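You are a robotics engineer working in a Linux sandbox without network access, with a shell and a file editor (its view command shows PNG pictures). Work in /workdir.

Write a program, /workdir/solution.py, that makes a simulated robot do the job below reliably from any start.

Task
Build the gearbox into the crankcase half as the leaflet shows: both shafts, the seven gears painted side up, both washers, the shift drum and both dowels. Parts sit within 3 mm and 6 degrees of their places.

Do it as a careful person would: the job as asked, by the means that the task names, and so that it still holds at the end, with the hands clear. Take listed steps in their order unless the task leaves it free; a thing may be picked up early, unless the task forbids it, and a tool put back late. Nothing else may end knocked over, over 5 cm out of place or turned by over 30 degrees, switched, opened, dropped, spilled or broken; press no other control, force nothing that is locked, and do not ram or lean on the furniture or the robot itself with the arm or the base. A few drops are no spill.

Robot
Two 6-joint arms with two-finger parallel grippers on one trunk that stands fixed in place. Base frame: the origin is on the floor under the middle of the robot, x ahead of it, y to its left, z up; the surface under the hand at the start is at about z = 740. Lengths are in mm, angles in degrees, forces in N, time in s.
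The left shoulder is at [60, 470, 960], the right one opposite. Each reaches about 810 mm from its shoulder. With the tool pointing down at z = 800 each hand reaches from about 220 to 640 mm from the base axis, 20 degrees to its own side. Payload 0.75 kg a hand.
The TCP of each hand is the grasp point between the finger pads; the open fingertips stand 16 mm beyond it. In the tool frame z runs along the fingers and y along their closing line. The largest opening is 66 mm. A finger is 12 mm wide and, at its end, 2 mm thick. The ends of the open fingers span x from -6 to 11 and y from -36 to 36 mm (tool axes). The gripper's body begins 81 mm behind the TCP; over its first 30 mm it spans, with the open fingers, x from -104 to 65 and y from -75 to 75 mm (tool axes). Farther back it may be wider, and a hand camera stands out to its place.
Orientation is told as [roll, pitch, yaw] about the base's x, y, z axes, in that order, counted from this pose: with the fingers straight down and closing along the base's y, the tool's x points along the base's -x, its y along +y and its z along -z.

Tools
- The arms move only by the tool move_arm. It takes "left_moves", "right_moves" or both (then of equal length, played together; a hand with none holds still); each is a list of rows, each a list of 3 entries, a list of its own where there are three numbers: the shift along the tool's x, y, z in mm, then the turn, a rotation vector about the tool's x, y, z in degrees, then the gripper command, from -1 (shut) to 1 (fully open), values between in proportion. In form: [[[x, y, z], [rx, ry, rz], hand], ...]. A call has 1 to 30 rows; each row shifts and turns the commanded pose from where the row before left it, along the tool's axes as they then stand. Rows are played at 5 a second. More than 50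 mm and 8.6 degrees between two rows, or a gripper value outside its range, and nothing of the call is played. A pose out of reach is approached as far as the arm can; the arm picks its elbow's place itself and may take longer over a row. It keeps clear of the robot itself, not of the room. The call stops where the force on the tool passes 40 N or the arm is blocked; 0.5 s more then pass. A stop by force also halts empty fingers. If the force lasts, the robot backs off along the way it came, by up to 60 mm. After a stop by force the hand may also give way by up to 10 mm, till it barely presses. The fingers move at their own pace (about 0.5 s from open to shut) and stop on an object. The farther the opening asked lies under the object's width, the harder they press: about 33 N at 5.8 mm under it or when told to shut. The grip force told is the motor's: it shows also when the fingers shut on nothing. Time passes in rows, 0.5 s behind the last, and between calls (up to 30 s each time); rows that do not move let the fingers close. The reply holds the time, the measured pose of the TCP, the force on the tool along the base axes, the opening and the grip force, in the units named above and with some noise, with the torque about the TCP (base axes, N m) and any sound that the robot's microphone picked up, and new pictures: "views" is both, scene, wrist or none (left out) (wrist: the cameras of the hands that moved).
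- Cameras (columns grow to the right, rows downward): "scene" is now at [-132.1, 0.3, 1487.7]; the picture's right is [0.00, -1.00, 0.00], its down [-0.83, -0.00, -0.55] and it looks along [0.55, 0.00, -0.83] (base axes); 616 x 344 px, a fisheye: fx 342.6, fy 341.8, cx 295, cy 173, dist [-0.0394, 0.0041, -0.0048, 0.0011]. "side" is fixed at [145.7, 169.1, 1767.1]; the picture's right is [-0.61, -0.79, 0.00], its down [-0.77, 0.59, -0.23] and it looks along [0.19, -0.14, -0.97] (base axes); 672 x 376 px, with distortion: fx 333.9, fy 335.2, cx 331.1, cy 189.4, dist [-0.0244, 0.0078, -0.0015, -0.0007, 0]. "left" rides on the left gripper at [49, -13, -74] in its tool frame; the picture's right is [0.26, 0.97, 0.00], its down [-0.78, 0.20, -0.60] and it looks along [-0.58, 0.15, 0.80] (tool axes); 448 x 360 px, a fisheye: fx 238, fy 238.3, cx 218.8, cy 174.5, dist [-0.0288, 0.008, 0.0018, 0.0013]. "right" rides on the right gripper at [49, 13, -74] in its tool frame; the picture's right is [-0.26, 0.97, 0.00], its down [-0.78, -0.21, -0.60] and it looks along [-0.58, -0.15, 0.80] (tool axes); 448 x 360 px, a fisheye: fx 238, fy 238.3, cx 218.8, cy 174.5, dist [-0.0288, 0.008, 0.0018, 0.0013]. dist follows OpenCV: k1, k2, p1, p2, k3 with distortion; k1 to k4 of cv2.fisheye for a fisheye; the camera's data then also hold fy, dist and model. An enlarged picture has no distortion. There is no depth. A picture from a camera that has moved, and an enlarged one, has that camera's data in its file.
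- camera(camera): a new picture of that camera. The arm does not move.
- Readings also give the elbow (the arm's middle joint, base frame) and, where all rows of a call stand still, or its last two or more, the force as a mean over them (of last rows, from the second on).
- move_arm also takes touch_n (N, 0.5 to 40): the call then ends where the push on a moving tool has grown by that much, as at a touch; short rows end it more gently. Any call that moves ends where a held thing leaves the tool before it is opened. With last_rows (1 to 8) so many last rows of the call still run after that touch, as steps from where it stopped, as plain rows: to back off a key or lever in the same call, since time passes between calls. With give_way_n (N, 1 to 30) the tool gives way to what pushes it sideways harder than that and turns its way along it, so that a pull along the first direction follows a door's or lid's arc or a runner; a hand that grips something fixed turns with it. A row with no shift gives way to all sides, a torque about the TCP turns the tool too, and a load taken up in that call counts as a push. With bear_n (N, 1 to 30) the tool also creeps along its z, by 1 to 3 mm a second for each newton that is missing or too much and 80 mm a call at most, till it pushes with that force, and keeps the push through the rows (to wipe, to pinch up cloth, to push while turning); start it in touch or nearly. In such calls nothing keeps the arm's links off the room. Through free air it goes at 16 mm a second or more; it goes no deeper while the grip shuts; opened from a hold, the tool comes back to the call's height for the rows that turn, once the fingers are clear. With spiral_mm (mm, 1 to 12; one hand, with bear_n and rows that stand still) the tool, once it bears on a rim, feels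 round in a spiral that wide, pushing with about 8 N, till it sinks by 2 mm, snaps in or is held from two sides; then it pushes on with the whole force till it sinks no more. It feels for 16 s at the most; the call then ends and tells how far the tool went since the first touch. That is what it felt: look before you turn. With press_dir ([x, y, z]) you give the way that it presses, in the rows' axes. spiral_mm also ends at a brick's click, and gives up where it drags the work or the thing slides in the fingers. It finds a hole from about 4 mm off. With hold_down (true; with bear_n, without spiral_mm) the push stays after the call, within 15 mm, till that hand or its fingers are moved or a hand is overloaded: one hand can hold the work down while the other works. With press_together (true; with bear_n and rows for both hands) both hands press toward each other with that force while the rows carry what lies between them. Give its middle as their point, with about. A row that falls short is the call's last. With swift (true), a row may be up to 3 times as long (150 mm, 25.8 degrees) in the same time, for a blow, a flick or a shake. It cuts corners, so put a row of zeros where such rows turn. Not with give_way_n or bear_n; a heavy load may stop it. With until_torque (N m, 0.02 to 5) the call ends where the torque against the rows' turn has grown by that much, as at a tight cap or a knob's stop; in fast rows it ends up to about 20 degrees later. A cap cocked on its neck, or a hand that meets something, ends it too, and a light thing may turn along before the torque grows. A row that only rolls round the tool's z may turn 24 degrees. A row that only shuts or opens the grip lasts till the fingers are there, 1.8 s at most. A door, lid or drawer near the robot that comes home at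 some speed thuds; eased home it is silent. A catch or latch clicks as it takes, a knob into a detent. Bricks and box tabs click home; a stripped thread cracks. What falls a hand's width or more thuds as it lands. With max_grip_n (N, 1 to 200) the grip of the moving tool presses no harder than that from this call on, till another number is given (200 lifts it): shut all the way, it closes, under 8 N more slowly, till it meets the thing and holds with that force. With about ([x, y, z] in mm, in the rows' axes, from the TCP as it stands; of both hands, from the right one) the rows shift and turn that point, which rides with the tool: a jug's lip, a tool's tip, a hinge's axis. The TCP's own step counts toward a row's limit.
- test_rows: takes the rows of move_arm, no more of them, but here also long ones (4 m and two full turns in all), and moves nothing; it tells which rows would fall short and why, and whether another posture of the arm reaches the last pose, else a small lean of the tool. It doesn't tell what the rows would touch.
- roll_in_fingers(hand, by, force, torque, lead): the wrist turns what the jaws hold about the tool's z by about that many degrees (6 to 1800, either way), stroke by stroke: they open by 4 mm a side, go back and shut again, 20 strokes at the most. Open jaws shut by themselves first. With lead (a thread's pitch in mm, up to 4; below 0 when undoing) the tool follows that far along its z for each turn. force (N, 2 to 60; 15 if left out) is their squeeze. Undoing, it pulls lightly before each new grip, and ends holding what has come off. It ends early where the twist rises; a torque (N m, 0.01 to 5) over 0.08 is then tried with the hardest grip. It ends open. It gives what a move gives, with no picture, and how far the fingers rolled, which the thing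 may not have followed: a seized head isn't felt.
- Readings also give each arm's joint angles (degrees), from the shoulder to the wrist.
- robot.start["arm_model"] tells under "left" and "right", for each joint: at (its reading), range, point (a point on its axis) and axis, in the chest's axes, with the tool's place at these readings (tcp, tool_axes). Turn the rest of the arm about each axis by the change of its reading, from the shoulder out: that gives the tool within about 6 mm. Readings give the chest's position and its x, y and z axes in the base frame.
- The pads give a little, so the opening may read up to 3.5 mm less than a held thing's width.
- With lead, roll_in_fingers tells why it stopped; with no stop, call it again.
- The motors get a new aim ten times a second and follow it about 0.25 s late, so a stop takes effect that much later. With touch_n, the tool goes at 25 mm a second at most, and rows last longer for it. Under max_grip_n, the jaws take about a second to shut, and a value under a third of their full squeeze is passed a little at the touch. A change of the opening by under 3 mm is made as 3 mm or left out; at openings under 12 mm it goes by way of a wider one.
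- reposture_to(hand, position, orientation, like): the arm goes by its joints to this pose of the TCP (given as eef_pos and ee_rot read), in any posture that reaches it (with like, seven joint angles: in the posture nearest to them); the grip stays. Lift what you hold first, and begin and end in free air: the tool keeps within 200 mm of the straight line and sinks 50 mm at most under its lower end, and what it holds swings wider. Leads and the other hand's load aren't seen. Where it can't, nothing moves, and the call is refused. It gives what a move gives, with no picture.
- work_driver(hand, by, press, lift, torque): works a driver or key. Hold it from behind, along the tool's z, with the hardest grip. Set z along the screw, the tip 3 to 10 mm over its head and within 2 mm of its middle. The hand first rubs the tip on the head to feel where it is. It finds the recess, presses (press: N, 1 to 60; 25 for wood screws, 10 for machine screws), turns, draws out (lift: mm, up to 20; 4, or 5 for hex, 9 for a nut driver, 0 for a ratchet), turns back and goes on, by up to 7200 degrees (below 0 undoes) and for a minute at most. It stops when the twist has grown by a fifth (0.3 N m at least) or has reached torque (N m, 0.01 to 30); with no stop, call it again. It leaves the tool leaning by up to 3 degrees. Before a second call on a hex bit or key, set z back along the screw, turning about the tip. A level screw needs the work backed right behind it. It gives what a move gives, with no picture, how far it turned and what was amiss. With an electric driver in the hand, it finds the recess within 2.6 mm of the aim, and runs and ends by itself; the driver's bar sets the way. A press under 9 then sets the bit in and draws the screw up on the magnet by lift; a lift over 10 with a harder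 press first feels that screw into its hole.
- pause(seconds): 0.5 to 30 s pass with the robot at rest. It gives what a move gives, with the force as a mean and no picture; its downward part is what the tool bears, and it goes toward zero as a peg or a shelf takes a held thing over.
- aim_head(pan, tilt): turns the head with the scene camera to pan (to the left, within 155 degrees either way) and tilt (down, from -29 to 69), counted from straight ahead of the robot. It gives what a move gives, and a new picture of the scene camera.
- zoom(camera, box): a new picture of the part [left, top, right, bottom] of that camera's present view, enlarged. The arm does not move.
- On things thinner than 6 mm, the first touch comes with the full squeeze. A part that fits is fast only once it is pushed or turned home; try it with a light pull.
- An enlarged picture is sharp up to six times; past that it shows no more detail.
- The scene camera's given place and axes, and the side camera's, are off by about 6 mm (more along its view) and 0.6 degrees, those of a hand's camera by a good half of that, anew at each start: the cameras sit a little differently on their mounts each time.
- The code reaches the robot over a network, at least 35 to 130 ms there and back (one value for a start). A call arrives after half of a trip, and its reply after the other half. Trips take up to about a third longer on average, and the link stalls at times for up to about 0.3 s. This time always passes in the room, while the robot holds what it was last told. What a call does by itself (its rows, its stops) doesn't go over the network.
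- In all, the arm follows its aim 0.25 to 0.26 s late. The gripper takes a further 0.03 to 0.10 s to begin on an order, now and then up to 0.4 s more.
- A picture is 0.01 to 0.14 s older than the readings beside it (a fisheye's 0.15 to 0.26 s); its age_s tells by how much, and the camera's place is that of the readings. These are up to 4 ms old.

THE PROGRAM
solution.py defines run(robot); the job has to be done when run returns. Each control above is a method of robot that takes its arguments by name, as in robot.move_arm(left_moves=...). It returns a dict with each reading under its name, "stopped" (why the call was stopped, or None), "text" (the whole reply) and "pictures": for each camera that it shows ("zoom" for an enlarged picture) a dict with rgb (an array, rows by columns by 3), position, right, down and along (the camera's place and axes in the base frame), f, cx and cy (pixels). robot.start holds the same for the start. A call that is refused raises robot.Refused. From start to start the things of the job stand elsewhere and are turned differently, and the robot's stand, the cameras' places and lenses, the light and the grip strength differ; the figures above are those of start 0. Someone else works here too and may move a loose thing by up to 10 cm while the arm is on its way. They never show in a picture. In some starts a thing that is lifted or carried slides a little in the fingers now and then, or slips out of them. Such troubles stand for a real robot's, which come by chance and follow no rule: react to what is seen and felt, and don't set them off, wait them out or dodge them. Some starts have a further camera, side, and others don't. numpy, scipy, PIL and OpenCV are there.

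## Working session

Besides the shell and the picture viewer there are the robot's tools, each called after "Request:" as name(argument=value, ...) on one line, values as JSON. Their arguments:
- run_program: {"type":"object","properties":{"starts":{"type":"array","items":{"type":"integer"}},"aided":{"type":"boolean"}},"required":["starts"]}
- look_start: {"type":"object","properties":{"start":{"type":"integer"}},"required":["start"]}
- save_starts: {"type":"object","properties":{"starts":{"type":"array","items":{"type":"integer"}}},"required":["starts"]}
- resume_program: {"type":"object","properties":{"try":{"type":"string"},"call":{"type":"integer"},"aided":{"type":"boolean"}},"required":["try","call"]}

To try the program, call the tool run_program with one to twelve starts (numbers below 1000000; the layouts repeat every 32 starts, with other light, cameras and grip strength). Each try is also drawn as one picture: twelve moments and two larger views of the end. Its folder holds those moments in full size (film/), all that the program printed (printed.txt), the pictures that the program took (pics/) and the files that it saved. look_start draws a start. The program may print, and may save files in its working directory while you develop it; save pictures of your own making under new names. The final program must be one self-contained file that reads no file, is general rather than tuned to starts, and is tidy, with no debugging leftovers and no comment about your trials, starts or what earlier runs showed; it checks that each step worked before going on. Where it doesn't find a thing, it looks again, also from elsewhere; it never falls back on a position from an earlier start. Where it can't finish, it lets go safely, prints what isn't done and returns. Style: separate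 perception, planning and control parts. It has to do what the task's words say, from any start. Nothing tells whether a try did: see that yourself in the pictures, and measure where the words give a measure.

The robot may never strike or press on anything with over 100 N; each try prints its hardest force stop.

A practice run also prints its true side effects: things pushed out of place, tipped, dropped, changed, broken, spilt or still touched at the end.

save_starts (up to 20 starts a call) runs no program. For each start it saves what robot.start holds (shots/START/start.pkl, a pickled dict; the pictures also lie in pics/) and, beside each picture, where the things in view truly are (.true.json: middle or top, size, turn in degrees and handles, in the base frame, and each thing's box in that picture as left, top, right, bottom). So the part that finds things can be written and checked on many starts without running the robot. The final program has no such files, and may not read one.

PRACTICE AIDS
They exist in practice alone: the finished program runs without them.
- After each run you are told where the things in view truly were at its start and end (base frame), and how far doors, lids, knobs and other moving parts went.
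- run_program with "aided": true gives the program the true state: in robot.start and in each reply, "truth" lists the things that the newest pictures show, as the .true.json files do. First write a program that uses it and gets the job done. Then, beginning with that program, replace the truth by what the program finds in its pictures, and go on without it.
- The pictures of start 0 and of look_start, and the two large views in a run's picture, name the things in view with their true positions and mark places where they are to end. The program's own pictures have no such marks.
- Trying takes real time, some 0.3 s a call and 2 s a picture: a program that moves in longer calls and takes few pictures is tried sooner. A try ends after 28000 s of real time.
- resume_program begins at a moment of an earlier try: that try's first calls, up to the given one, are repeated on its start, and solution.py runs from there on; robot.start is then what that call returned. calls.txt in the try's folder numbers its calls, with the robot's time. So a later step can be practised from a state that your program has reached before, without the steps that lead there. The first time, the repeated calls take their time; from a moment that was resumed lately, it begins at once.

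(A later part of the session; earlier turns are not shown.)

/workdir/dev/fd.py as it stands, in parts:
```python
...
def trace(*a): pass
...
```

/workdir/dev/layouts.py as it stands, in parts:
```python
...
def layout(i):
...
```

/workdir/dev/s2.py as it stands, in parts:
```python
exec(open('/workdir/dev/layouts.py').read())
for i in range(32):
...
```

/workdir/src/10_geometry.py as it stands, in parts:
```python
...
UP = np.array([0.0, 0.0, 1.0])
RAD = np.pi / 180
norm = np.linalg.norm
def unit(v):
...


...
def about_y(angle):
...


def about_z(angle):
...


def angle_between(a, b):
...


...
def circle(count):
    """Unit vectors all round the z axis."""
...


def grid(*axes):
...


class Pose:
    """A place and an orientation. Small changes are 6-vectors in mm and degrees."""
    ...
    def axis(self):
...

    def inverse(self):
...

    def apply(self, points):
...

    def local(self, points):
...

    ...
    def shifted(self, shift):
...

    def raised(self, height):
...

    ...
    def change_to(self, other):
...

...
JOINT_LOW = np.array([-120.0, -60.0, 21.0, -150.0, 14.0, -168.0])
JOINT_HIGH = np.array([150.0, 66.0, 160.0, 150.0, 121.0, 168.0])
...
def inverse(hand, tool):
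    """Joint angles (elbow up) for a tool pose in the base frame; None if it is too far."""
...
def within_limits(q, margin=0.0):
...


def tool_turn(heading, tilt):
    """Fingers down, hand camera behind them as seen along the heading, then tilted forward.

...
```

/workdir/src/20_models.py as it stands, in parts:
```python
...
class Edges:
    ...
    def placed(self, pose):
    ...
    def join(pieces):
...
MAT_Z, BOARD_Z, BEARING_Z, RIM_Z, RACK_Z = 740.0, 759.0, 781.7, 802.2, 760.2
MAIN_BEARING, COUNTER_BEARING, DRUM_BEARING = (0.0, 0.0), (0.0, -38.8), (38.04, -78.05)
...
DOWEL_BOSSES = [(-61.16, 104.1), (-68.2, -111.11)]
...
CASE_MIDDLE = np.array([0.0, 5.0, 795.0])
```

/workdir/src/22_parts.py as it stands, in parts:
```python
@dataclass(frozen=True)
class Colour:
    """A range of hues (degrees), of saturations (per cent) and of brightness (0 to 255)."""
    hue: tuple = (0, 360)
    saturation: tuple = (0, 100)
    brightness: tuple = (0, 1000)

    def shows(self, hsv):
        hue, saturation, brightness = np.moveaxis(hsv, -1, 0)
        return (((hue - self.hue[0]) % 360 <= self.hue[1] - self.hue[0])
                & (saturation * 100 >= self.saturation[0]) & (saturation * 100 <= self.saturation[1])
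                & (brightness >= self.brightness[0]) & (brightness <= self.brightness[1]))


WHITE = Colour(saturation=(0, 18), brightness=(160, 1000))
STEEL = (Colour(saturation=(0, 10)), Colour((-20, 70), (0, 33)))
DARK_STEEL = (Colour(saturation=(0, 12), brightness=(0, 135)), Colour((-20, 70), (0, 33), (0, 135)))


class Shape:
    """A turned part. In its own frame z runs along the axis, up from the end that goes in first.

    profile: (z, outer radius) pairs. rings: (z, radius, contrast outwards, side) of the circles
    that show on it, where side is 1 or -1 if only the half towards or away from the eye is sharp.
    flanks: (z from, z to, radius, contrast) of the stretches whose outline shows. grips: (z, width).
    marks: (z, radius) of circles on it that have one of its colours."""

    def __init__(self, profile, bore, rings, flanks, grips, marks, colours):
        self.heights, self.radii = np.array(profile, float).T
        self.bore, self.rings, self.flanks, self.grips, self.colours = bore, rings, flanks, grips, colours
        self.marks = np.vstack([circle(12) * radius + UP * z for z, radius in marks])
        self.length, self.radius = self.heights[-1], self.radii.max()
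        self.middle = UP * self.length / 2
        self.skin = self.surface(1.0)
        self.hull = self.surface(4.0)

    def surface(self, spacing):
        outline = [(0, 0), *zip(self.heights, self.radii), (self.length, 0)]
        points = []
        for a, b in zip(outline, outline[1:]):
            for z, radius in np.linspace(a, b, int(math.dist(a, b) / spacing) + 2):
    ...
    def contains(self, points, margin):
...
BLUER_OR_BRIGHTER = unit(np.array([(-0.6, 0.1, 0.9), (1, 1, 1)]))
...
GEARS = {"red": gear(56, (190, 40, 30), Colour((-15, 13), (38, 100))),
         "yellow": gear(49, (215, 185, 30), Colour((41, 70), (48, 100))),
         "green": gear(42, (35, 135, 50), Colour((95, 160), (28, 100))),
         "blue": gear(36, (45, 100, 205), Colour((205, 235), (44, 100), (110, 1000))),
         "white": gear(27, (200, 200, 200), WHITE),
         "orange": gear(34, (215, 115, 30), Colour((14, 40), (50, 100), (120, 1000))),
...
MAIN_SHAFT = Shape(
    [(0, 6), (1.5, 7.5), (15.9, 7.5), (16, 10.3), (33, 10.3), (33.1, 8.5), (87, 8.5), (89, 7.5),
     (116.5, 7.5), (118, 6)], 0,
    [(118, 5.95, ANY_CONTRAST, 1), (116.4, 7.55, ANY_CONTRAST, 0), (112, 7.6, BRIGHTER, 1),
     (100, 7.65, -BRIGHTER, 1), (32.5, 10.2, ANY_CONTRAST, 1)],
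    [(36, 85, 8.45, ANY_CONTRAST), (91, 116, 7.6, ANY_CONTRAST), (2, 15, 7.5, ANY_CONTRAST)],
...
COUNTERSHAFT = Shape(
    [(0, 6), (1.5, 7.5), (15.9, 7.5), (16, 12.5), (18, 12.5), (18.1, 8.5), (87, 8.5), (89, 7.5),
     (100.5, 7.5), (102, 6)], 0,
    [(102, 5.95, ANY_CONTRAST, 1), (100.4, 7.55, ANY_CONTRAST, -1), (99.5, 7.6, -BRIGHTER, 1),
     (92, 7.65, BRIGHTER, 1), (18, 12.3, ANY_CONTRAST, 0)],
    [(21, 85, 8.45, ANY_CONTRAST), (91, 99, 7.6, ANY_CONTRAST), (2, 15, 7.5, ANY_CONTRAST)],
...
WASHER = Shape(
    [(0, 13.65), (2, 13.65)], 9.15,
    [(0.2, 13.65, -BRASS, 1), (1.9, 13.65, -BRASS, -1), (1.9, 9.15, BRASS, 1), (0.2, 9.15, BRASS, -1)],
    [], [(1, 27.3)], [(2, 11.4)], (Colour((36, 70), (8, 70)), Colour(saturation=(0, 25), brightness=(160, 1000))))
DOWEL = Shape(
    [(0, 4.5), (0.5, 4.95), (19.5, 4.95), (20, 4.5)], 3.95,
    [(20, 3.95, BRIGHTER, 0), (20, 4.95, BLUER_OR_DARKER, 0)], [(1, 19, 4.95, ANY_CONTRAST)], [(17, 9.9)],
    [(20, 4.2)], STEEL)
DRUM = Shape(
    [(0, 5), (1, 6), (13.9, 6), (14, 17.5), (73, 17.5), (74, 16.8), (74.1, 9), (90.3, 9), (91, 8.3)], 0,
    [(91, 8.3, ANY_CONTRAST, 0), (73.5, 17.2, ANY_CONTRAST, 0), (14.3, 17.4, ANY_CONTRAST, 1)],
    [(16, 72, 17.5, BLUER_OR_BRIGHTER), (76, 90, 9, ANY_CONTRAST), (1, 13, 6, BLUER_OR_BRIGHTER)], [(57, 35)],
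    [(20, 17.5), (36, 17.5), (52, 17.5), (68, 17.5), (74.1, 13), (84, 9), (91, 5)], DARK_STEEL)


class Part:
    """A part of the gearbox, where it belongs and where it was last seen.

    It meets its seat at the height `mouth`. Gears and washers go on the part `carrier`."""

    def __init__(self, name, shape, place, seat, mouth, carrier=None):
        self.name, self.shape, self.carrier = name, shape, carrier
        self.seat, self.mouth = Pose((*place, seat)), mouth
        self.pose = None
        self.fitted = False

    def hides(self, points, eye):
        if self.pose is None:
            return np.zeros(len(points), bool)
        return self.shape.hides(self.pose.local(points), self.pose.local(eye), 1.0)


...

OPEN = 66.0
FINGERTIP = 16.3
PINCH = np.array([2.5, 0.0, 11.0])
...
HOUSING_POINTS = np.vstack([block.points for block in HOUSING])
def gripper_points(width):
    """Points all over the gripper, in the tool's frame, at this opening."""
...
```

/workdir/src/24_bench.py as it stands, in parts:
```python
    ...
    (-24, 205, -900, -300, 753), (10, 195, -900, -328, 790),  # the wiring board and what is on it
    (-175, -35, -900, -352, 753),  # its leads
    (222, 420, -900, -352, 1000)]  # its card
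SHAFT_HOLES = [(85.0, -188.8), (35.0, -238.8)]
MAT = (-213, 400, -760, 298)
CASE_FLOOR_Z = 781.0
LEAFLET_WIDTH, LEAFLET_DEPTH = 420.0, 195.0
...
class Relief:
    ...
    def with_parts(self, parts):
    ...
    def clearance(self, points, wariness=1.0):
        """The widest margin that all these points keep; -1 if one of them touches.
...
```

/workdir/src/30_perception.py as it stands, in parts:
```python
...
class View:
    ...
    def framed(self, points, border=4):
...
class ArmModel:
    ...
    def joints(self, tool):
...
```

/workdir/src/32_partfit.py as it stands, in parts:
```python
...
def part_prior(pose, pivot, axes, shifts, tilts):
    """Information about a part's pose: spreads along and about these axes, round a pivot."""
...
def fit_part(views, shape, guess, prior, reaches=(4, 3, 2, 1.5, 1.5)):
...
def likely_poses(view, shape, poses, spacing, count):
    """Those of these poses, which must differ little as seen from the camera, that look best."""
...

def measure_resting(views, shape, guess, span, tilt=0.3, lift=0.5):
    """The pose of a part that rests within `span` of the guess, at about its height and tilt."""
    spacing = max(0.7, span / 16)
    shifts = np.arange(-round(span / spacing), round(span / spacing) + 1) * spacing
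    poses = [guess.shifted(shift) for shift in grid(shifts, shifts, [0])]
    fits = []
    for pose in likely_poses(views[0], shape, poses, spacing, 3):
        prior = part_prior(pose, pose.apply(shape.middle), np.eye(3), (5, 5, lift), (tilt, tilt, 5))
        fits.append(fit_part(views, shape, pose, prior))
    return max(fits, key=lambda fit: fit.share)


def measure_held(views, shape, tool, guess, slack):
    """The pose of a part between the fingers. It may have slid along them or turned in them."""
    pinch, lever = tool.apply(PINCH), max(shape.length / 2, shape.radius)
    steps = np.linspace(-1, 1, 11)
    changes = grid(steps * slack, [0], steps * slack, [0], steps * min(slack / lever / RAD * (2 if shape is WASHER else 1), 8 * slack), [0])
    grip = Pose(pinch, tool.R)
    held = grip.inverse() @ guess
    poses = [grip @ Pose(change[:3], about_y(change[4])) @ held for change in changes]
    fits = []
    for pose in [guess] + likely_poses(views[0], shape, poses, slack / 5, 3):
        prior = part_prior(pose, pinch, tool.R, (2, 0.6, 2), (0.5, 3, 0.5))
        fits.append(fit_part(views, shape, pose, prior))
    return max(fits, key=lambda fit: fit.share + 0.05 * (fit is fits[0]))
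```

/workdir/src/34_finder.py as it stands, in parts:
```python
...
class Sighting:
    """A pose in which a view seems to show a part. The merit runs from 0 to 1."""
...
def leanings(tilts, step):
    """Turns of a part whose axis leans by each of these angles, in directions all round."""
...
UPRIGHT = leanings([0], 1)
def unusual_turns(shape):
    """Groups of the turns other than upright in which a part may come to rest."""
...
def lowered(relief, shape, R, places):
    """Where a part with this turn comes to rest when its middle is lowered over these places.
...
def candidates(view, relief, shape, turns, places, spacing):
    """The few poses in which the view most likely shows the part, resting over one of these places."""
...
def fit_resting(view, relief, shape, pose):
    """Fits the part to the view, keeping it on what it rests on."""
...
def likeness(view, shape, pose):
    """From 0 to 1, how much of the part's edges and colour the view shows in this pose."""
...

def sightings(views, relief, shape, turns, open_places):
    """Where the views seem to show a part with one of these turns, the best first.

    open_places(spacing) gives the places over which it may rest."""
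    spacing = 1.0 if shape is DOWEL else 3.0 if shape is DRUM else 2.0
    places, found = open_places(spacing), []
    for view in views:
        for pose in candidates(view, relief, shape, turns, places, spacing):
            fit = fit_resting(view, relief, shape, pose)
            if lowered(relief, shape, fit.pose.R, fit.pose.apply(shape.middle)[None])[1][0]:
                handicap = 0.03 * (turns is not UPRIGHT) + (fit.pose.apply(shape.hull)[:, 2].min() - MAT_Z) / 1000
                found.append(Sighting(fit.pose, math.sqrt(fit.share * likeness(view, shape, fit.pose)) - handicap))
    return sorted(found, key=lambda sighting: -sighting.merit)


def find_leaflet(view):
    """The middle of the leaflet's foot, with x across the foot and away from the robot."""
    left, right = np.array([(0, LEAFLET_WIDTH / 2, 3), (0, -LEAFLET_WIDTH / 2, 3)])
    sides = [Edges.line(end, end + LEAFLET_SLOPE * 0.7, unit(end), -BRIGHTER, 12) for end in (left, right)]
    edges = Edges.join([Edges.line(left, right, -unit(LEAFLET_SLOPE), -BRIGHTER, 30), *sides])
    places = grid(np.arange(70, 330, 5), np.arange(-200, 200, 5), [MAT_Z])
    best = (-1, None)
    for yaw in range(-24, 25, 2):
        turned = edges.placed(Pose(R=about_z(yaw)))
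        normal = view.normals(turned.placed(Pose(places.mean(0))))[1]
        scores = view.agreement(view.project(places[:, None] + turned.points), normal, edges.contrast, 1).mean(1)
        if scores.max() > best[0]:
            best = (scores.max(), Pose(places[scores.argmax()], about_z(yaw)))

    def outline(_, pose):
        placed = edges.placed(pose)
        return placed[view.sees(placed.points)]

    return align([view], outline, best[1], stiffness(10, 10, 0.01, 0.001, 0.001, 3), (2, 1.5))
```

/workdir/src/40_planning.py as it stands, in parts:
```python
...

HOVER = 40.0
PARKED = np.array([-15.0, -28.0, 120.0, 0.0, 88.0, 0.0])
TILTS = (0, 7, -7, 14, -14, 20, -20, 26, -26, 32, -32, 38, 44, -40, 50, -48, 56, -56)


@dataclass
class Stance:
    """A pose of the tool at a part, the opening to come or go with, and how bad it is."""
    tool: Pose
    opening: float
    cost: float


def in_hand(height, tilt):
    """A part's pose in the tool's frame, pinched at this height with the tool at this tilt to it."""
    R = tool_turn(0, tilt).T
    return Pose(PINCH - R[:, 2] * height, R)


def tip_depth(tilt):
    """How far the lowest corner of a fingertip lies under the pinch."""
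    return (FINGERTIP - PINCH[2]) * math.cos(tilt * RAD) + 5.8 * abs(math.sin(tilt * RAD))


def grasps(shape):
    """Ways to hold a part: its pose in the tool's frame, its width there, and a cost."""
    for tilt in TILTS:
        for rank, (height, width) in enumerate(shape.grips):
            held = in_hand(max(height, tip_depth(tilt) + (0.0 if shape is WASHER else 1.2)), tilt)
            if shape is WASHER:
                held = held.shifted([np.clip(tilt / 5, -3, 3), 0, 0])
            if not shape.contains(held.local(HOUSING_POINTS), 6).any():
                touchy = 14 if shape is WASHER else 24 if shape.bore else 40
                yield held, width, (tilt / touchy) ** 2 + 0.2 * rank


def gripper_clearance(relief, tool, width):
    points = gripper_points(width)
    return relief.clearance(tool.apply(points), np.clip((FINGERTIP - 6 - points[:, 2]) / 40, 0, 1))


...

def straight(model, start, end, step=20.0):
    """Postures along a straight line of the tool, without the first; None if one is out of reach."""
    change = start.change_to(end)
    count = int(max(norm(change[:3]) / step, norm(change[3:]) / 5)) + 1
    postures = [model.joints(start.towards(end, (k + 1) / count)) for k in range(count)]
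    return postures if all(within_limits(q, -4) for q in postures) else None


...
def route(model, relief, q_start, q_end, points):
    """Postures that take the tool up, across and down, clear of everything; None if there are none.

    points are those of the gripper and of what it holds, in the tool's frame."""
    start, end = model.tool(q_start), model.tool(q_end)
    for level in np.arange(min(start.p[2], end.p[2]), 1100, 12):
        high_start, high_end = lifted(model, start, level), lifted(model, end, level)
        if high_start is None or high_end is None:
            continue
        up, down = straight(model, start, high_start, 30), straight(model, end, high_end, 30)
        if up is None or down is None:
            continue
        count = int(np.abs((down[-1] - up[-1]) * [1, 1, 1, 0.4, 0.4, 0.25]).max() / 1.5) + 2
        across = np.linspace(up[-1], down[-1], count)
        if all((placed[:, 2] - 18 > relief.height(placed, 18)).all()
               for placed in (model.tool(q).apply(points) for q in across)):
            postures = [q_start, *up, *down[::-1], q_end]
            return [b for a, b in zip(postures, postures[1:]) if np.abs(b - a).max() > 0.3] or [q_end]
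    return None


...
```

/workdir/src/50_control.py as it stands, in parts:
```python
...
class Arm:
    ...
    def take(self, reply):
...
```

View /workdir/view/a.png

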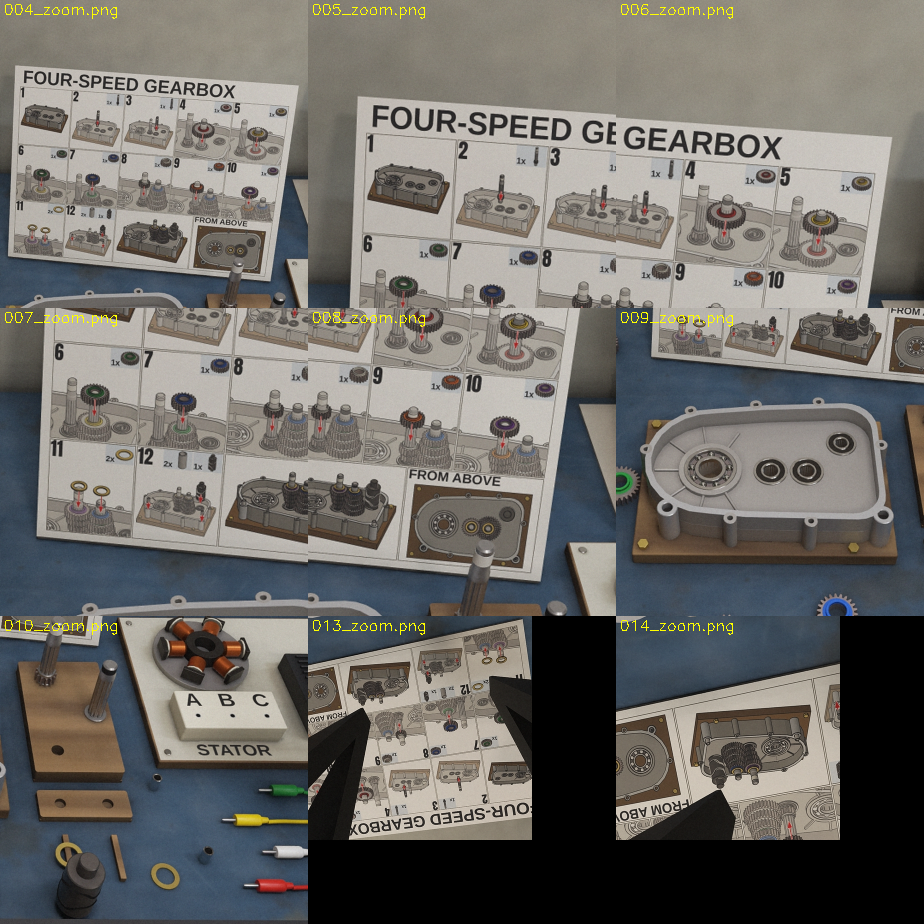

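```bash
cd /workdir && cp -r src src_old1 && python3 - <<'EOF'
import re
p='src/22_parts.py'; s=open(p).read()
a=s.index('class Part:'); b=s.index('OPEN = 66.0')
s=s[:a]+'''@dataclass
class Seat:
    """Where a part rests. On its way down it meets the seat with its origin at the height `mouth`.

    Gears and washers go over the part `carrier`."""
    pose: Pose
    mouth: float
    carrier: object = None

    @property
    def depth(self):
        return self.mouth - self.pose.p[2]


class Part:
    """A part of the gearbox, where it belongs and where it was last seen."""

    def __init__(self, name, shape, place, height, mouth, carrier=None):
        self.name, self.shape = name, shape
        self.seat = Seat(Pose((*place, height)), mouth, carrier)
        self.pose = None
        self.fitted = False

    @property
    def middle(self):
        return self.pose.apply(self.shape.middle)

    def hides(self, points, eye):
        if self.pose is None:
            return np.zeros(len(points), bool)
        return self.shape.hides(self.pose.local(points), self.pose.local(eye), 1.0)


def gearbox():
    """All parts in the order of the leaflet."""
    foot = BEARING_Z - 15.6
    main = Part("main shaft", MAIN_SHAFT, MAIN_BEARING, foot, BEARING_Z)
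    counter = Part("countershaft", COUNTERSHAFT, COUNTER_BEARING, foot, BEARING_Z)

    def threaded(name, shape, shaft, height):
        return Part(name, shape, shaft.seat.pose.p[:2], foot + height, foot + shaft.shape.length, shaft)

    stacks = [(counter, 18.1, ("red", "yellow", "green", "blue")), (main, 33.2, ("white", "orange", "purple"))]
    return [main, counter,
            *(threaded(f"{colour} gear", GEARS[colour], shaft, lowest + 15.25 * k)
              for shaft, lowest, colours in stacks for k, colour in enumerate(colours)),
            threaded("countershaft's washer", WASHER, counter, 79),
            threaded("main shaft's washer", WASHER, main, 79),
            Part("shift drum", DRUM, DRUM_BEARING, BEARING_Z - 14, BEARING_Z),
            Part("left dowel", DOWEL, DOWEL_BOSSES[0], RIM_Z - 8, RIM_Z),
            Part("right dowel", DOWEL, DOWEL_BOSSES[1], RIM_Z - 8, RIM_Z)]


'''+s[b:]
s=s.replace("(1, 13, 6, BLUER_OR_BRIGHTER)], [(57, 35)],","(1, 13, 6, BLUER_OR_BRIGHTER)],\n    [(57, 35), (44, 35)],")
open(p,'w').write(s)

p='src/24_bench.py'; s=open(p).read()
s=s.replace('''SHAFT_HOLES = [(85.0, -188.8), (35.0, -238.8)]
MAT = (-213, 400, -760, 298)
''','''SHAFT_HOLES = [Seat(Pose((85.0, -188.8, 744)), RACK_Z), Seat(Pose((35.0, -238.8, 744)), RACK_Z)]
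RACK_HOLES = {MAIN_SHAFT: SHAFT_HOLES, COUNTERSHAFT: SHAFT_HOLES, DRUM: [Seat(Pose((-15.1, -188.8, 746)), RACK_Z)]}
MAT = (-213, 240, -400, 298)  # the part of it that is searched
''')
s=s.replace("(-175, -35, -900, -352, 753),  # its leads","(-175, -70, -900, -352, 753), (-70, -35, -900, -368, 753),  # its leads")
open(p,'w').write(s)

p='src/32_partfit.py'; s=open(p).read()
s=s.replace('''def measure_resting(views, shape, guess, span, tilt=0.3, lift=0.5):
    """The pose of a part that rests within `span` of the guess, at about its height and tilt."""
    spacing = max(0.7, span / 16)
''','''def measure_resting(views, shape, guess, span):
    """The pose of a part that rests within `span` of the guess, at about its height and tilt."""
    tilt, lift = (0.3, 0.5) if abs(guess.axis[2]) > 0.999 else (1.5, 1.0) if shape.length > 50 else (4, 1.0)
    spacing = max(0.7, span / 16)
''')
s=s.replace('''def measure_held(''','''def measure_seated(views, shape, seat):
    """The pose of a part in or on this seat. It may have stuck on its way down."""
    fits = []
    poses = [seat.pose.raised(height) for height in np.arange(-2, seat.depth + 3)]
    for pose in [seat.pose] + likely_poses(views[0], shape, poses, 1.0, 2):
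        prior = part_prior(pose, pose.p, np.eye(3), (0.7, 0.7, 2), (1, 1, 5))
        fits.append(fit_part(views, shape, pose, prior))
    return max(fits, key=lambda fit: fit.share + 0.1 * (fit is fits[0]))


def measure_held(''')
open(p,'w').write(s)

p='src/34_finder.py'; s=open(p).read()
a=s.index('def sightings('); b=s.index('def find_leaflet')
s=s[:a]+'''def sightings(views, relief, shape, turns, places, spacing):
    """Where the views seem to show a part with one of these turns, resting over one of these places."""
    found = []
    for view in views:
        for pose in candidates(view, relief, shape, turns, places, spacing):
            fit = fit_resting(view, relief, shape, pose)
            if lowered(relief, shape, fit.pose.R, fit.pose.apply(shape.middle)[None])[1][0]:
                handicap = 0.03 * (turns is not UPRIGHT) + (fit.pose.apply(shape.hull)[:, 2].min() - MAT_Z) / 1000
                found.append(Sighting(fit.pose, math.sqrt(fit.share * likeness(view, shape, fit.pose)) - handicap))
    return found


def sightings_in(views, shape, seats):
    """How well the views show a part in each of these seats."""
    found = []
    for view in views:
        for seat in seats:
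            if view.framed(seat.pose.apply(shape.middle)):
                fit = measure_resting([view], shape, seat.pose, 3)
                found.append(Sighting(seat.pose, math.sqrt(fit.share * likeness(view, shape, fit.pose))))
    return found


LEAST_MERIT = {WASHER: 0.58, DOWEL: 0.48, DRUM: 0.36, GEARS["white"]: 0.66}


def identify(views, bench, parts, shape, wanted, tumbled):
    """The poses in which the views, all from one place, show parts of this shape, the best first.

    The known parts are left out. wanted(places) tells which places to try. Most parts are
    looked for upright only, unless they may have tumbled."""
    spacing = 1.0 if shape is DOWEL else 3.0 if shape.length > 50 else 2.0
    relief, eye = bench.with_parts(parts), views[0].pose.p
    places = grid(np.arange(*MAT[:2], spacing), np.arange(*MAT[2:], spacing), [0])
    places = places[wanted(places) & (relief.height(places, 2) == bench.height(places, 2))]
    holes = [hole for hole in RACK_HOLES.get(shape, []) if relief.height(hole.pose.p, 2) <= RACK_Z + 0.1]
    found = sightings_in(views, shape, holes)
    groups = [] if shape in (MAIN_SHAFT, COUNTERSHAFT) and not tumbled else [UPRIGHT]
    for turns in groups + (unusual_turns(shape) if tumbled or shape in (WASHER, DRUM) else []):
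        found += sightings(views, relief, shape, turns, places, spacing)
    poses = []
    for sighting in sorted(found, key=lambda sighting: -sighting.merit):
        ray = sighting.pose.apply(shape.middle) - eye
        apart = all(norm(np.cross(ray, unit(pose.apply(shape.middle) - eye))) > shape.radius * 1.3 for pose in poses)
        trace("    sighting", round(sighting.merit, 2), sighting.pose.p, sighting.pose.axis) if sighting.merit > 0.3 and apart else None
        if sighting.merit > LEAST_MERIT.get(shape, 0.55) and apart:
            poses.append(sighting.pose)
    return poses


'''+s[b:]
open(p,'w').write(s)

p='src/40_planning.py'; s=open(p).read()
a=s.index('HOVER = 40.0'); b=s.index('def straight(')
s=s[:a]+'''HOVER = 40.0
TRAVEL_Z = 845.0  # above any loose part
PARKED = np.array([-15.0, -28.0, 120.0, 0.0, 88.0, 0.0])
TILTS = (0, 7, -7, 14, -14, 20, -20, 26, -26, 32, -32, 38, 44, -40, 50, -48, 56, -56)
CROWDING = {0: 6.0, 1.5: 2.0, 3: 0.8, 6: 0.25, 10: 0.08, 18: 0.0}  # cost of each clearance


@dataclass
class Grasp:
    """A way to hold a part: its pose in the tool's frame, its width there, and how bad it is."""
    shape: Shape
    held: Pose
    width: float
    cost: float = 0.0


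@dataclass
class Stance:
    """A pose of the tool at a part, the opening to come or go with, and how bad they are."""
    model: ArmModel
    grasp: Grasp
    tool: Pose
    opening: float
    cost: float


@dataclass
class Carry:
    """A plan to take a part up and to leave it in a seat."""
    take: Stance
    leave: Stance
    seat: Seat

    @property
    def cost(self):
        return self.take.grasp.cost + self.take.cost + self.leave.cost


def cost_of(option):
    return option.cost if option else np.inf


def in_hand(height, tilt):
    """A part's pose in the tool's frame, pinched at this height with the tool at this tilt to it."""
    R = tool_turn(0, tilt).T
    return Pose(PINCH - R[:, 2] * height, R)


def tip_depth(tilt):
    """How far the lowest corner of a fingertip lies under the pinch."""
    return (FINGERTIP - PINCH[2]) * math.cos(tilt * RAD) + 5.8 * abs(math.sin(tilt * RAD))


def grasps(shape):
    for tilt in TILTS + ((90, -90) if shape.length > 50 else ()):
        for rank, (height, width) in enumerate(shape.grips):
            held = in_hand(max(height, tip_depth(tilt) + (0.0 if shape is WASHER else 1.2)), tilt)
            if shape is WASHER:
                held = held.shifted([np.clip(tilt / 5, -3, 3), 0, 0])
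            if not shape.contains(held.local(HOUSING_POINTS), 6).any():
                yield Grasp(shape, held, width, 0.2 * rank + (tilt / 20) ** 2 * (shape is WASHER))


def gripper_clearance(relief, tool, width):
    points = gripper_points(width)
    return relief.clearance(tool.apply(points), np.clip((FINGERTIP - 6 - points[:, 2]) / 40, 0, 1))


def strain(q):
    """A cost that grows towards the joints' limits."""
    room = np.minimum(q - JOINT_LOW, JOINT_HIGH - q)
    stretched = max(0, 52 - q[2]) / 22
    return float((np.maximum(0, 1 - room / 14) ** 2).sum() * 0.6 + stretched**2 + (q[3] / 90) ** 2 + (q[5] / 300) ** 2)


def best_stance(model, relief, pose, grasp, rise, gaps, near=None):
    """The best way for an arm to be at a part that has this pose and is held like this.

    The tool must also reach `rise` higher. gaps are the openings to try, on each side.
    near is a pose of the tool that it should not turn far from."""
    level = np.cross(UP, pose.axis)
    level = pose.R.T @ (level if norm(level) > 0.05 else [0, 1, 0])
    closing = grasp.held.R[1]
    pose = pose @ Pose(R=about_z((math.atan2(level[1], level[0]) - math.atan2(closing[1], closing[0])) / RAD))
    options = []
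    for spin in range(0, 360, 10):
        tool = pose @ Pose(R=about_z(spin)) @ grasp.held.inverse()
        lean, roll = math.acos(np.clip(-tool.axis[2], -1, 1)) / RAD, abs(tool.R[2, 1])
        if lean > 63 or roll > 0.35:
            continue
        postures = [model.joints(tool.raised(height)) for height in (0, rise)]
        if all(within_limits(q, 2) for q in postures):
            detour = min(1, norm(near.change_to(tool)[3:]) / 30) if near else 0
            options.append((np.mean([strain(q) for q in postures]) + 8 * roll + (lean / 34) ** 2 + detour, spin, tool))
    best = None
    for cost, _, tool in sorted(options):
        for rank, gap in enumerate(gaps):
            if cost + 0.4 * rank < cost_of(best):
                opening = min(OPEN, grasp.width + 2 * gap)
                total = cost + 0.4 * rank + CROWDING.get(gripper_clearance(relief, tool, opening), np.inf)
                if total < cost_of(best):
                    best = Stance(model, grasp, tool, opening, total)
    return best


def height_over_pinch(pose, grasp):
    """How far a part that has this pose and is held like this stands above the pinch."""
    return max(0, pose.apply(grasp.shape.hull)[:, 2].max() - pose.apply(grasp.held.local(PINCH))[2])


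def pick_stance(model, relief, pose, grasp, near=None):
    """Like best_stance, for taking a part up. A washer on the mat needs level fingertips."""
    stance = best_stance(model, relief, pose, grasp, height_over_pinch(pose, grasp) + HOVER, (7, 3.5), near)
    if stance and grasp.shape is WASHER and pose.p[2] < MAT_Z + 2:
        stance.cost += (angle_between(stance.tool.axis, -UP) / 5) ** 2
    return stance


def seat_stance(model, relief, seat, grasp, near=None):
    """Like best_stance, for leaving a part in a seat.

    A gear or washer may be let go of on its way down the shaft, and a washer may go on at a slant."""
    drops = [drop for drop in (0, 4, 10, 20, 35, 50) if drop == 0 or seat.carrier and drop <= seat.depth - 10]
    slants = (0, 7, -7, 14, -14) if grasp.shape is WASHER else (0,)
    best = None
    for extra, drop, slant in sorted((d / 20 + (s / 12) ** 2, d, s) for d in drops for s in slants):
        if extra < cost_of(best):
            slanted = Grasp(grasp.shape, Pose(grasp.held.p, about_y(slant) @ grasp.held.R), grasp.width)
            stance = best_stance(model, relief, seat.pose.raised(drop), slanted, seat.depth - drop + 25, (3,), near)
            if cost_of(stance) + extra < cost_of(best):
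                best = Stance(model, grasp, stance.tool, stance.opening, stance.cost + extra)
    return best


def ranked(stances):
    return sorted(filter(None, stances), key=lambda stance: stance.cost + stance.grasp.cost)


def cheapest(stances, complete, limit=np.inf):
    """The cheapest carry, under a limit, that complete(stance) makes of one of these ranked stances."""
    best = None
    for stance in stances:
        if stance.cost + stance.grasp.cost < min(limit, cost_of(best)):
            carry = complete(stance)
            if carry.take and carry.leave and carry.cost < min(limit, cost_of(best)):
                best = carry
    return best


def spare_seats(relief, shape, pose):
    """Free places where a part that has this pose can be put down, the nearest to the case first."""
    lying = abs(pose.axis[2]) < 0.5
    if shape.length > 50 and not lying:
        return [hole for hole in RACK_HOLES[shape] if relief.height(hole.pose.p, 6) <= RACK_Z + 0.1]
    room = 22 + (shape.length / 2 if lying else shape.radius)
    places = grid(np.arange(MAT[0] + room + 10, 200, 30), np.arange(-300, MAT[3] - room - 10, 35), [MAT_Z])
    around = np.vstack([circle(24) * radius for radius in np.arange(0, room - 5, 12)])
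    places = places[(relief.height(places[:, None] + around, 10) <= MAT_Z).all(1)]
    seats = []
    for place in sorted(places, key=lambda place: norm(place - CASE_MIDDLE)):
        for R in leanings([90], 45) if lying else UPRIGHT:
            origin = place - R @ shape.middle * [1, 1, 0] - UP * (shape.hull @ R[2]).min()
            seats.append(Seat(Pose(origin, R), origin[2]))
    return seats


def plan_carry(models, relief, shape, pose, seat):
    """The next carry on a part's way to its seat: straight there, or to where another grasp can take over."""
    options = [(model, grasp) for model in models for grasp in grasps(shape)]
    leaves = ranked(seat_stance(model, relief, seat, grasp) for model, grasp in options)

    def onward(start, limit):
        return cheapest(leaves, lambda s: Carry(pick_stance(s.model, relief, start, s.grasp), s, seat), limit)

    best = onward(pose, np.inf)
    if not leaves or cost_of(best) < leaves[0].cost + 2.5:
        return best
    takes = ranked(pick_stance(model, relief, pose, grasp) for model, grasp in options)
    total = cost_of(best) - 1.5
    for spare in spare_seats(relief, shape, pose) if takes else []:
        if total < takes[0].cost + leaves[0].cost + 0.8:
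            break
        second = onward(spare.pose, min(total - takes[0].cost, leaves[0].cost + 4))
        first = second and cheapest(takes, lambda s: Carry(s, seat_stance(s.model, relief, spare, s.grasp), spare),
                                    min(total - second.cost, takes[0].cost + 4))
        if first:
            best, total = first, first.cost + second.cost
    return best


'''+s[b:]
s=s.replace('''        if all((placed[:, 2] - 18 > relief.height(placed, 18)).all()
''','''        if all((placed[:, 2] > np.maximum(relief.height(placed, 18) + 18, TRAVEL_Z)).all()
''')
open(p,'w').write(s)
EOF
cat > dev/p4.py <<'EOF'
exec(open('/workdir/dev/layouts.py').read())
from multiprocessing import Pool
def one(i):
    O,bench,parts,models=layout(i); out=[]; t0=time.time()
    for part in parts:
        if part.pose is None: out.append(part.name+' ?'); part.pose=part.seat.pose; continue
        txt=''
        for leg in range(3):
            relief=bench.with_parts([p for p in parts if p is not part]); t1=time.time()
            c=plan_carry(models,relief,part.shape,part.pose,part.seat)
            if c is None: txt+=' NONE'; break
            if c.seat is not part.seat or leg or c.cost>2.5:
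                txt+=f" {c.take.model.hand[0]}{angle_between(c.take.tool.axis,-UP):.0f}/{angle_between(c.leave.tool.axis,-UP):.0f} {c.take.cost:.1f}+{c.leave.cost:.1f}"+('' if c.seat is part.seat else f" via {c.seat.pose.p[:2].round()} ({time.time()-t1:.0f}s)")
            part.pose=c.seat.pose
            if c.seat is part.seat: break
        part.pose=part.seat.pose
        if txt: out.append(part.name.replace(' gear','').replace("shaft's",'')+txt)
    return f'{i} ({time.time()-t0:.0f}s): '+' | '.join(out)
with Pool(2) as P:
    for l in P.imap(one,[int(a) for a in sys.argv[1:]] or range(32)): print(l,flush=True)
EOF
OMP_NUM_THREADS=1 timeout 550 python3 dev/p4.py
```

```text
0 (22s): yellow NONE
1 (33s): red l38/38 1.6+3.0 | green l0/0 0.0+0.0 via [-130.  155.] (3s) r14/14 0.5+0.3 | blue l0/0 0.0+0.0 via [-133.   85.] (2s) r0/0 0.1+0.1
2 (27s): 
3 (33s): main shaft l44/44 1.9+2.0 | countershaft r32/32 1.0+1.6 | main  washer r0/0 0.0+0.5 via [-137.  -90.] (8s) l0/0 0.3+0.3
4 (26s): red l0/0 0.0+0.0 via [-153.  155.] (2s) r14/14 0.2+0.3 | yellow l0/0 0.0+0.0 via [-156.  155.] (2s) r14/14 0.2+0.2 | green l0/0 0.1+0.0 via [-130.  155.] (2s) r14/14 0.5+0.3 | blue l14/14 0.2+0.2 via [-163.  -20.] (1s) r0/0 0.0+0.1 | shift drum r46/44 3.7+2.1
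5 (24s): blue NONE | main  washer r0/0 0.3+0.1 via [-137.  -20.] (4s) l0/7 0.1+1.2
6 (32s): counter washer r0/14 6.2+2.1 | main  washer r0/0 0.1+0.1 via [-137.  -20.] (5s) l0/7 0.1+1.2
7 (25s): counter washer r25/14 1.5+1.2 | main  washer r0/0 0.3+0.1 via [-137.  -20.] (5s) l0/7 0.1+1.2
8 (23s): red l0/0 0.0+0.0 via [-123.  225.] (2s) r26/26 1.0+0.7 | yellow l38/38 1.6+1.7 via [-126.  225.] (2s) r26/26 1.0+0.7 | green l7/7 0.1+0.0 via [-130.  225.] (2s) r26/26 0.9+0.7 | purple l14/14 0.2+0.2 via [-160.   50.] (1s) r7/7 0.0+0.2
9 (28s): main  washer r6/21 1.0+1.5 | left dowel r32/32 1.0+1.7
10 (33s): red l14/14 0.3+0.2 via [-153.   50.] (2s) r7/7 0.1+0.3 | blue l7/7 0.1+0.3 via [-133.   15.] (2s) r0/0 0.1+0.1 | white l32/32 1.0+1.7 | orange NONE | left dowel r38/38 3.0+1.4
11 (32s): red l44/44 2.3+3.2 | yellow l0/0 0.0+0.0 via [ -6. 190.] (3s) r26/26 1.7+0.7 | white r32/32 1.1+1.6 | main  washer r2/20 0.9+0.6
12 (37s): main  washer r0/0 0.0+0.1 via [-137.  -20.] (7s) l0/7 0.1+1.2 | shift drum NONE
13 (27s): main  washer r0/0 0.1+0.1 via [-137.  -20.] (6s) l0/7 0.1+1.2
14 (35s): red l44/44 2.2+3.2 | yellow l0/0 0.0+0.0 via [ 24. 190.] (3s) r26/26 2.0+0.8
15 (21s): red l14/14 0.5+0.2 via [-153.   50.] (1s) r7/7 0.0+0.3 | yellow l7/7 0.0+0.1 via [-156.   50.] (1s) r0/0 0.0+0.1 | blue l14/14 0.2+0.2 via [-133.   50.] (1s) r0/0 0.0+0.1 | main  washer r15/14 1.7+0.4
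16 (29s): red l14/14 0.3+0.2 via [-153.   85.] (1s) r7/7 0.0+0.3 | yellow l0/0 0.0+0.0 via [-156.   85.] (1s) r0/0 0.0+0.1 | green l0/0 0.0+0.0 via [-160.   85.] (2s) r0/0 0.0+0.1 | blue l7/7 0.3+0.1 via [-133.   85.] (2s) r0/0 0.1+0.1 | white l32/32 1.0+1.7
17 (20s): counter washer r0/14 0.7+2.1 | main  washer r0/0 0.1+0.1 via [-137.  -20.] (3s) l0/7 0.1+1.2 | right dowel r32/32 2.0+1.1
18 (34s): red l7/7 0.2+0.0 via [-153.   85.] (3s) r14/14 0.2+0.3 | blue l32/32 1.0+1.5 | counter washer r0/7 2.2+0.9
19 (24s): red l26/26 0.6+2.3 | yellow l26/26 0.7+1.9
20 (37s): main  washer r0/0 0.1+0.1 via [-137.  -20.] (9s) l0/7 0.1+1.2 | left dowel r7/7 0.1+0.4 via [-116.   15.] (1s) l0/0 0.2+0.0
21 (27s): red l50/50 3.0+4.8 | yellow l50/50 2.8+4.2 | green l50/50 2.8+5.8 | blue l0/0 0.0+0.0 via [-163.  190.] (2s) r26/26 0.9+0.7 | counter washer r24/7 1.9+0.6
22 (26s): red l20/20 0.5+0.4 via [-153.  120.] (1s) r14/14 0.2+0.3 | yellow l0/0 0.0+0.0 via [-156.  120.] (1s) r14/14 0.2+0.2 | green l0/0 0.0+0.0 via [-160.  120.] (1s) r14/14 0.2+0.3 | blue l0/0 0.0+0.0 via [-133.  120.] (1s) r14/14 0.4+0.3
23 (17s): red NONE | main  washer r0/0 6.0+0.3
24 (18s): 
25 (37s): red l20/20 0.5+0.5 via [-153.  225.] (3s) r40/40 2.0+1.8 | yellow l0/0 0.0+0.0 via [-156.  190.] (3s) r26/26 0.9+0.6 | white l40/40 1.5+2.7 | orange l7/7 0.2+0.1 via [-134.   85.] (2s) r20/20 0.4+0.8 | shift drum r34/56 1.5+3.3
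26 (23s): red l32/32 1.0+1.1 via [-153.   50.] (1s) r20/20 0.4+0.5 | yellow l14/14 0.2+0.2 via [-156.   50.] (1s) r20/20 0.4+0.4 | green l7/7 0.0+0.2 via [-160.   50.] (1s) r20/20 0.4+0.4 | blue l14/14 0.2+0.3 via [-133.   50.] (1s) r20/20 0.4+0.4 | white l7/7 0.0+0.2 via [-168.   50.] (4s) r26/26 0.6+3.4 | orange r32/32 0.9+2.2 | counter washer r0/14 0.3+2.3 | main  washer r7/21 2.3+3.0
27 (20s): main  washer r2/27 0.3+1.4
28 (29s): main  washer r0/14 0.5+2.2
29 (15s): main  washer r9/21 0.9+1.5 | left dowel NONE
30 (23s): red l38/38 1.6+3.0 | blue l0/0 0.0+0.0 via [-133.  120.] (1s) r7/7 0.2+0.1 | white l32/32 1.1+1.7
31 (30s): left dowel NONE
```

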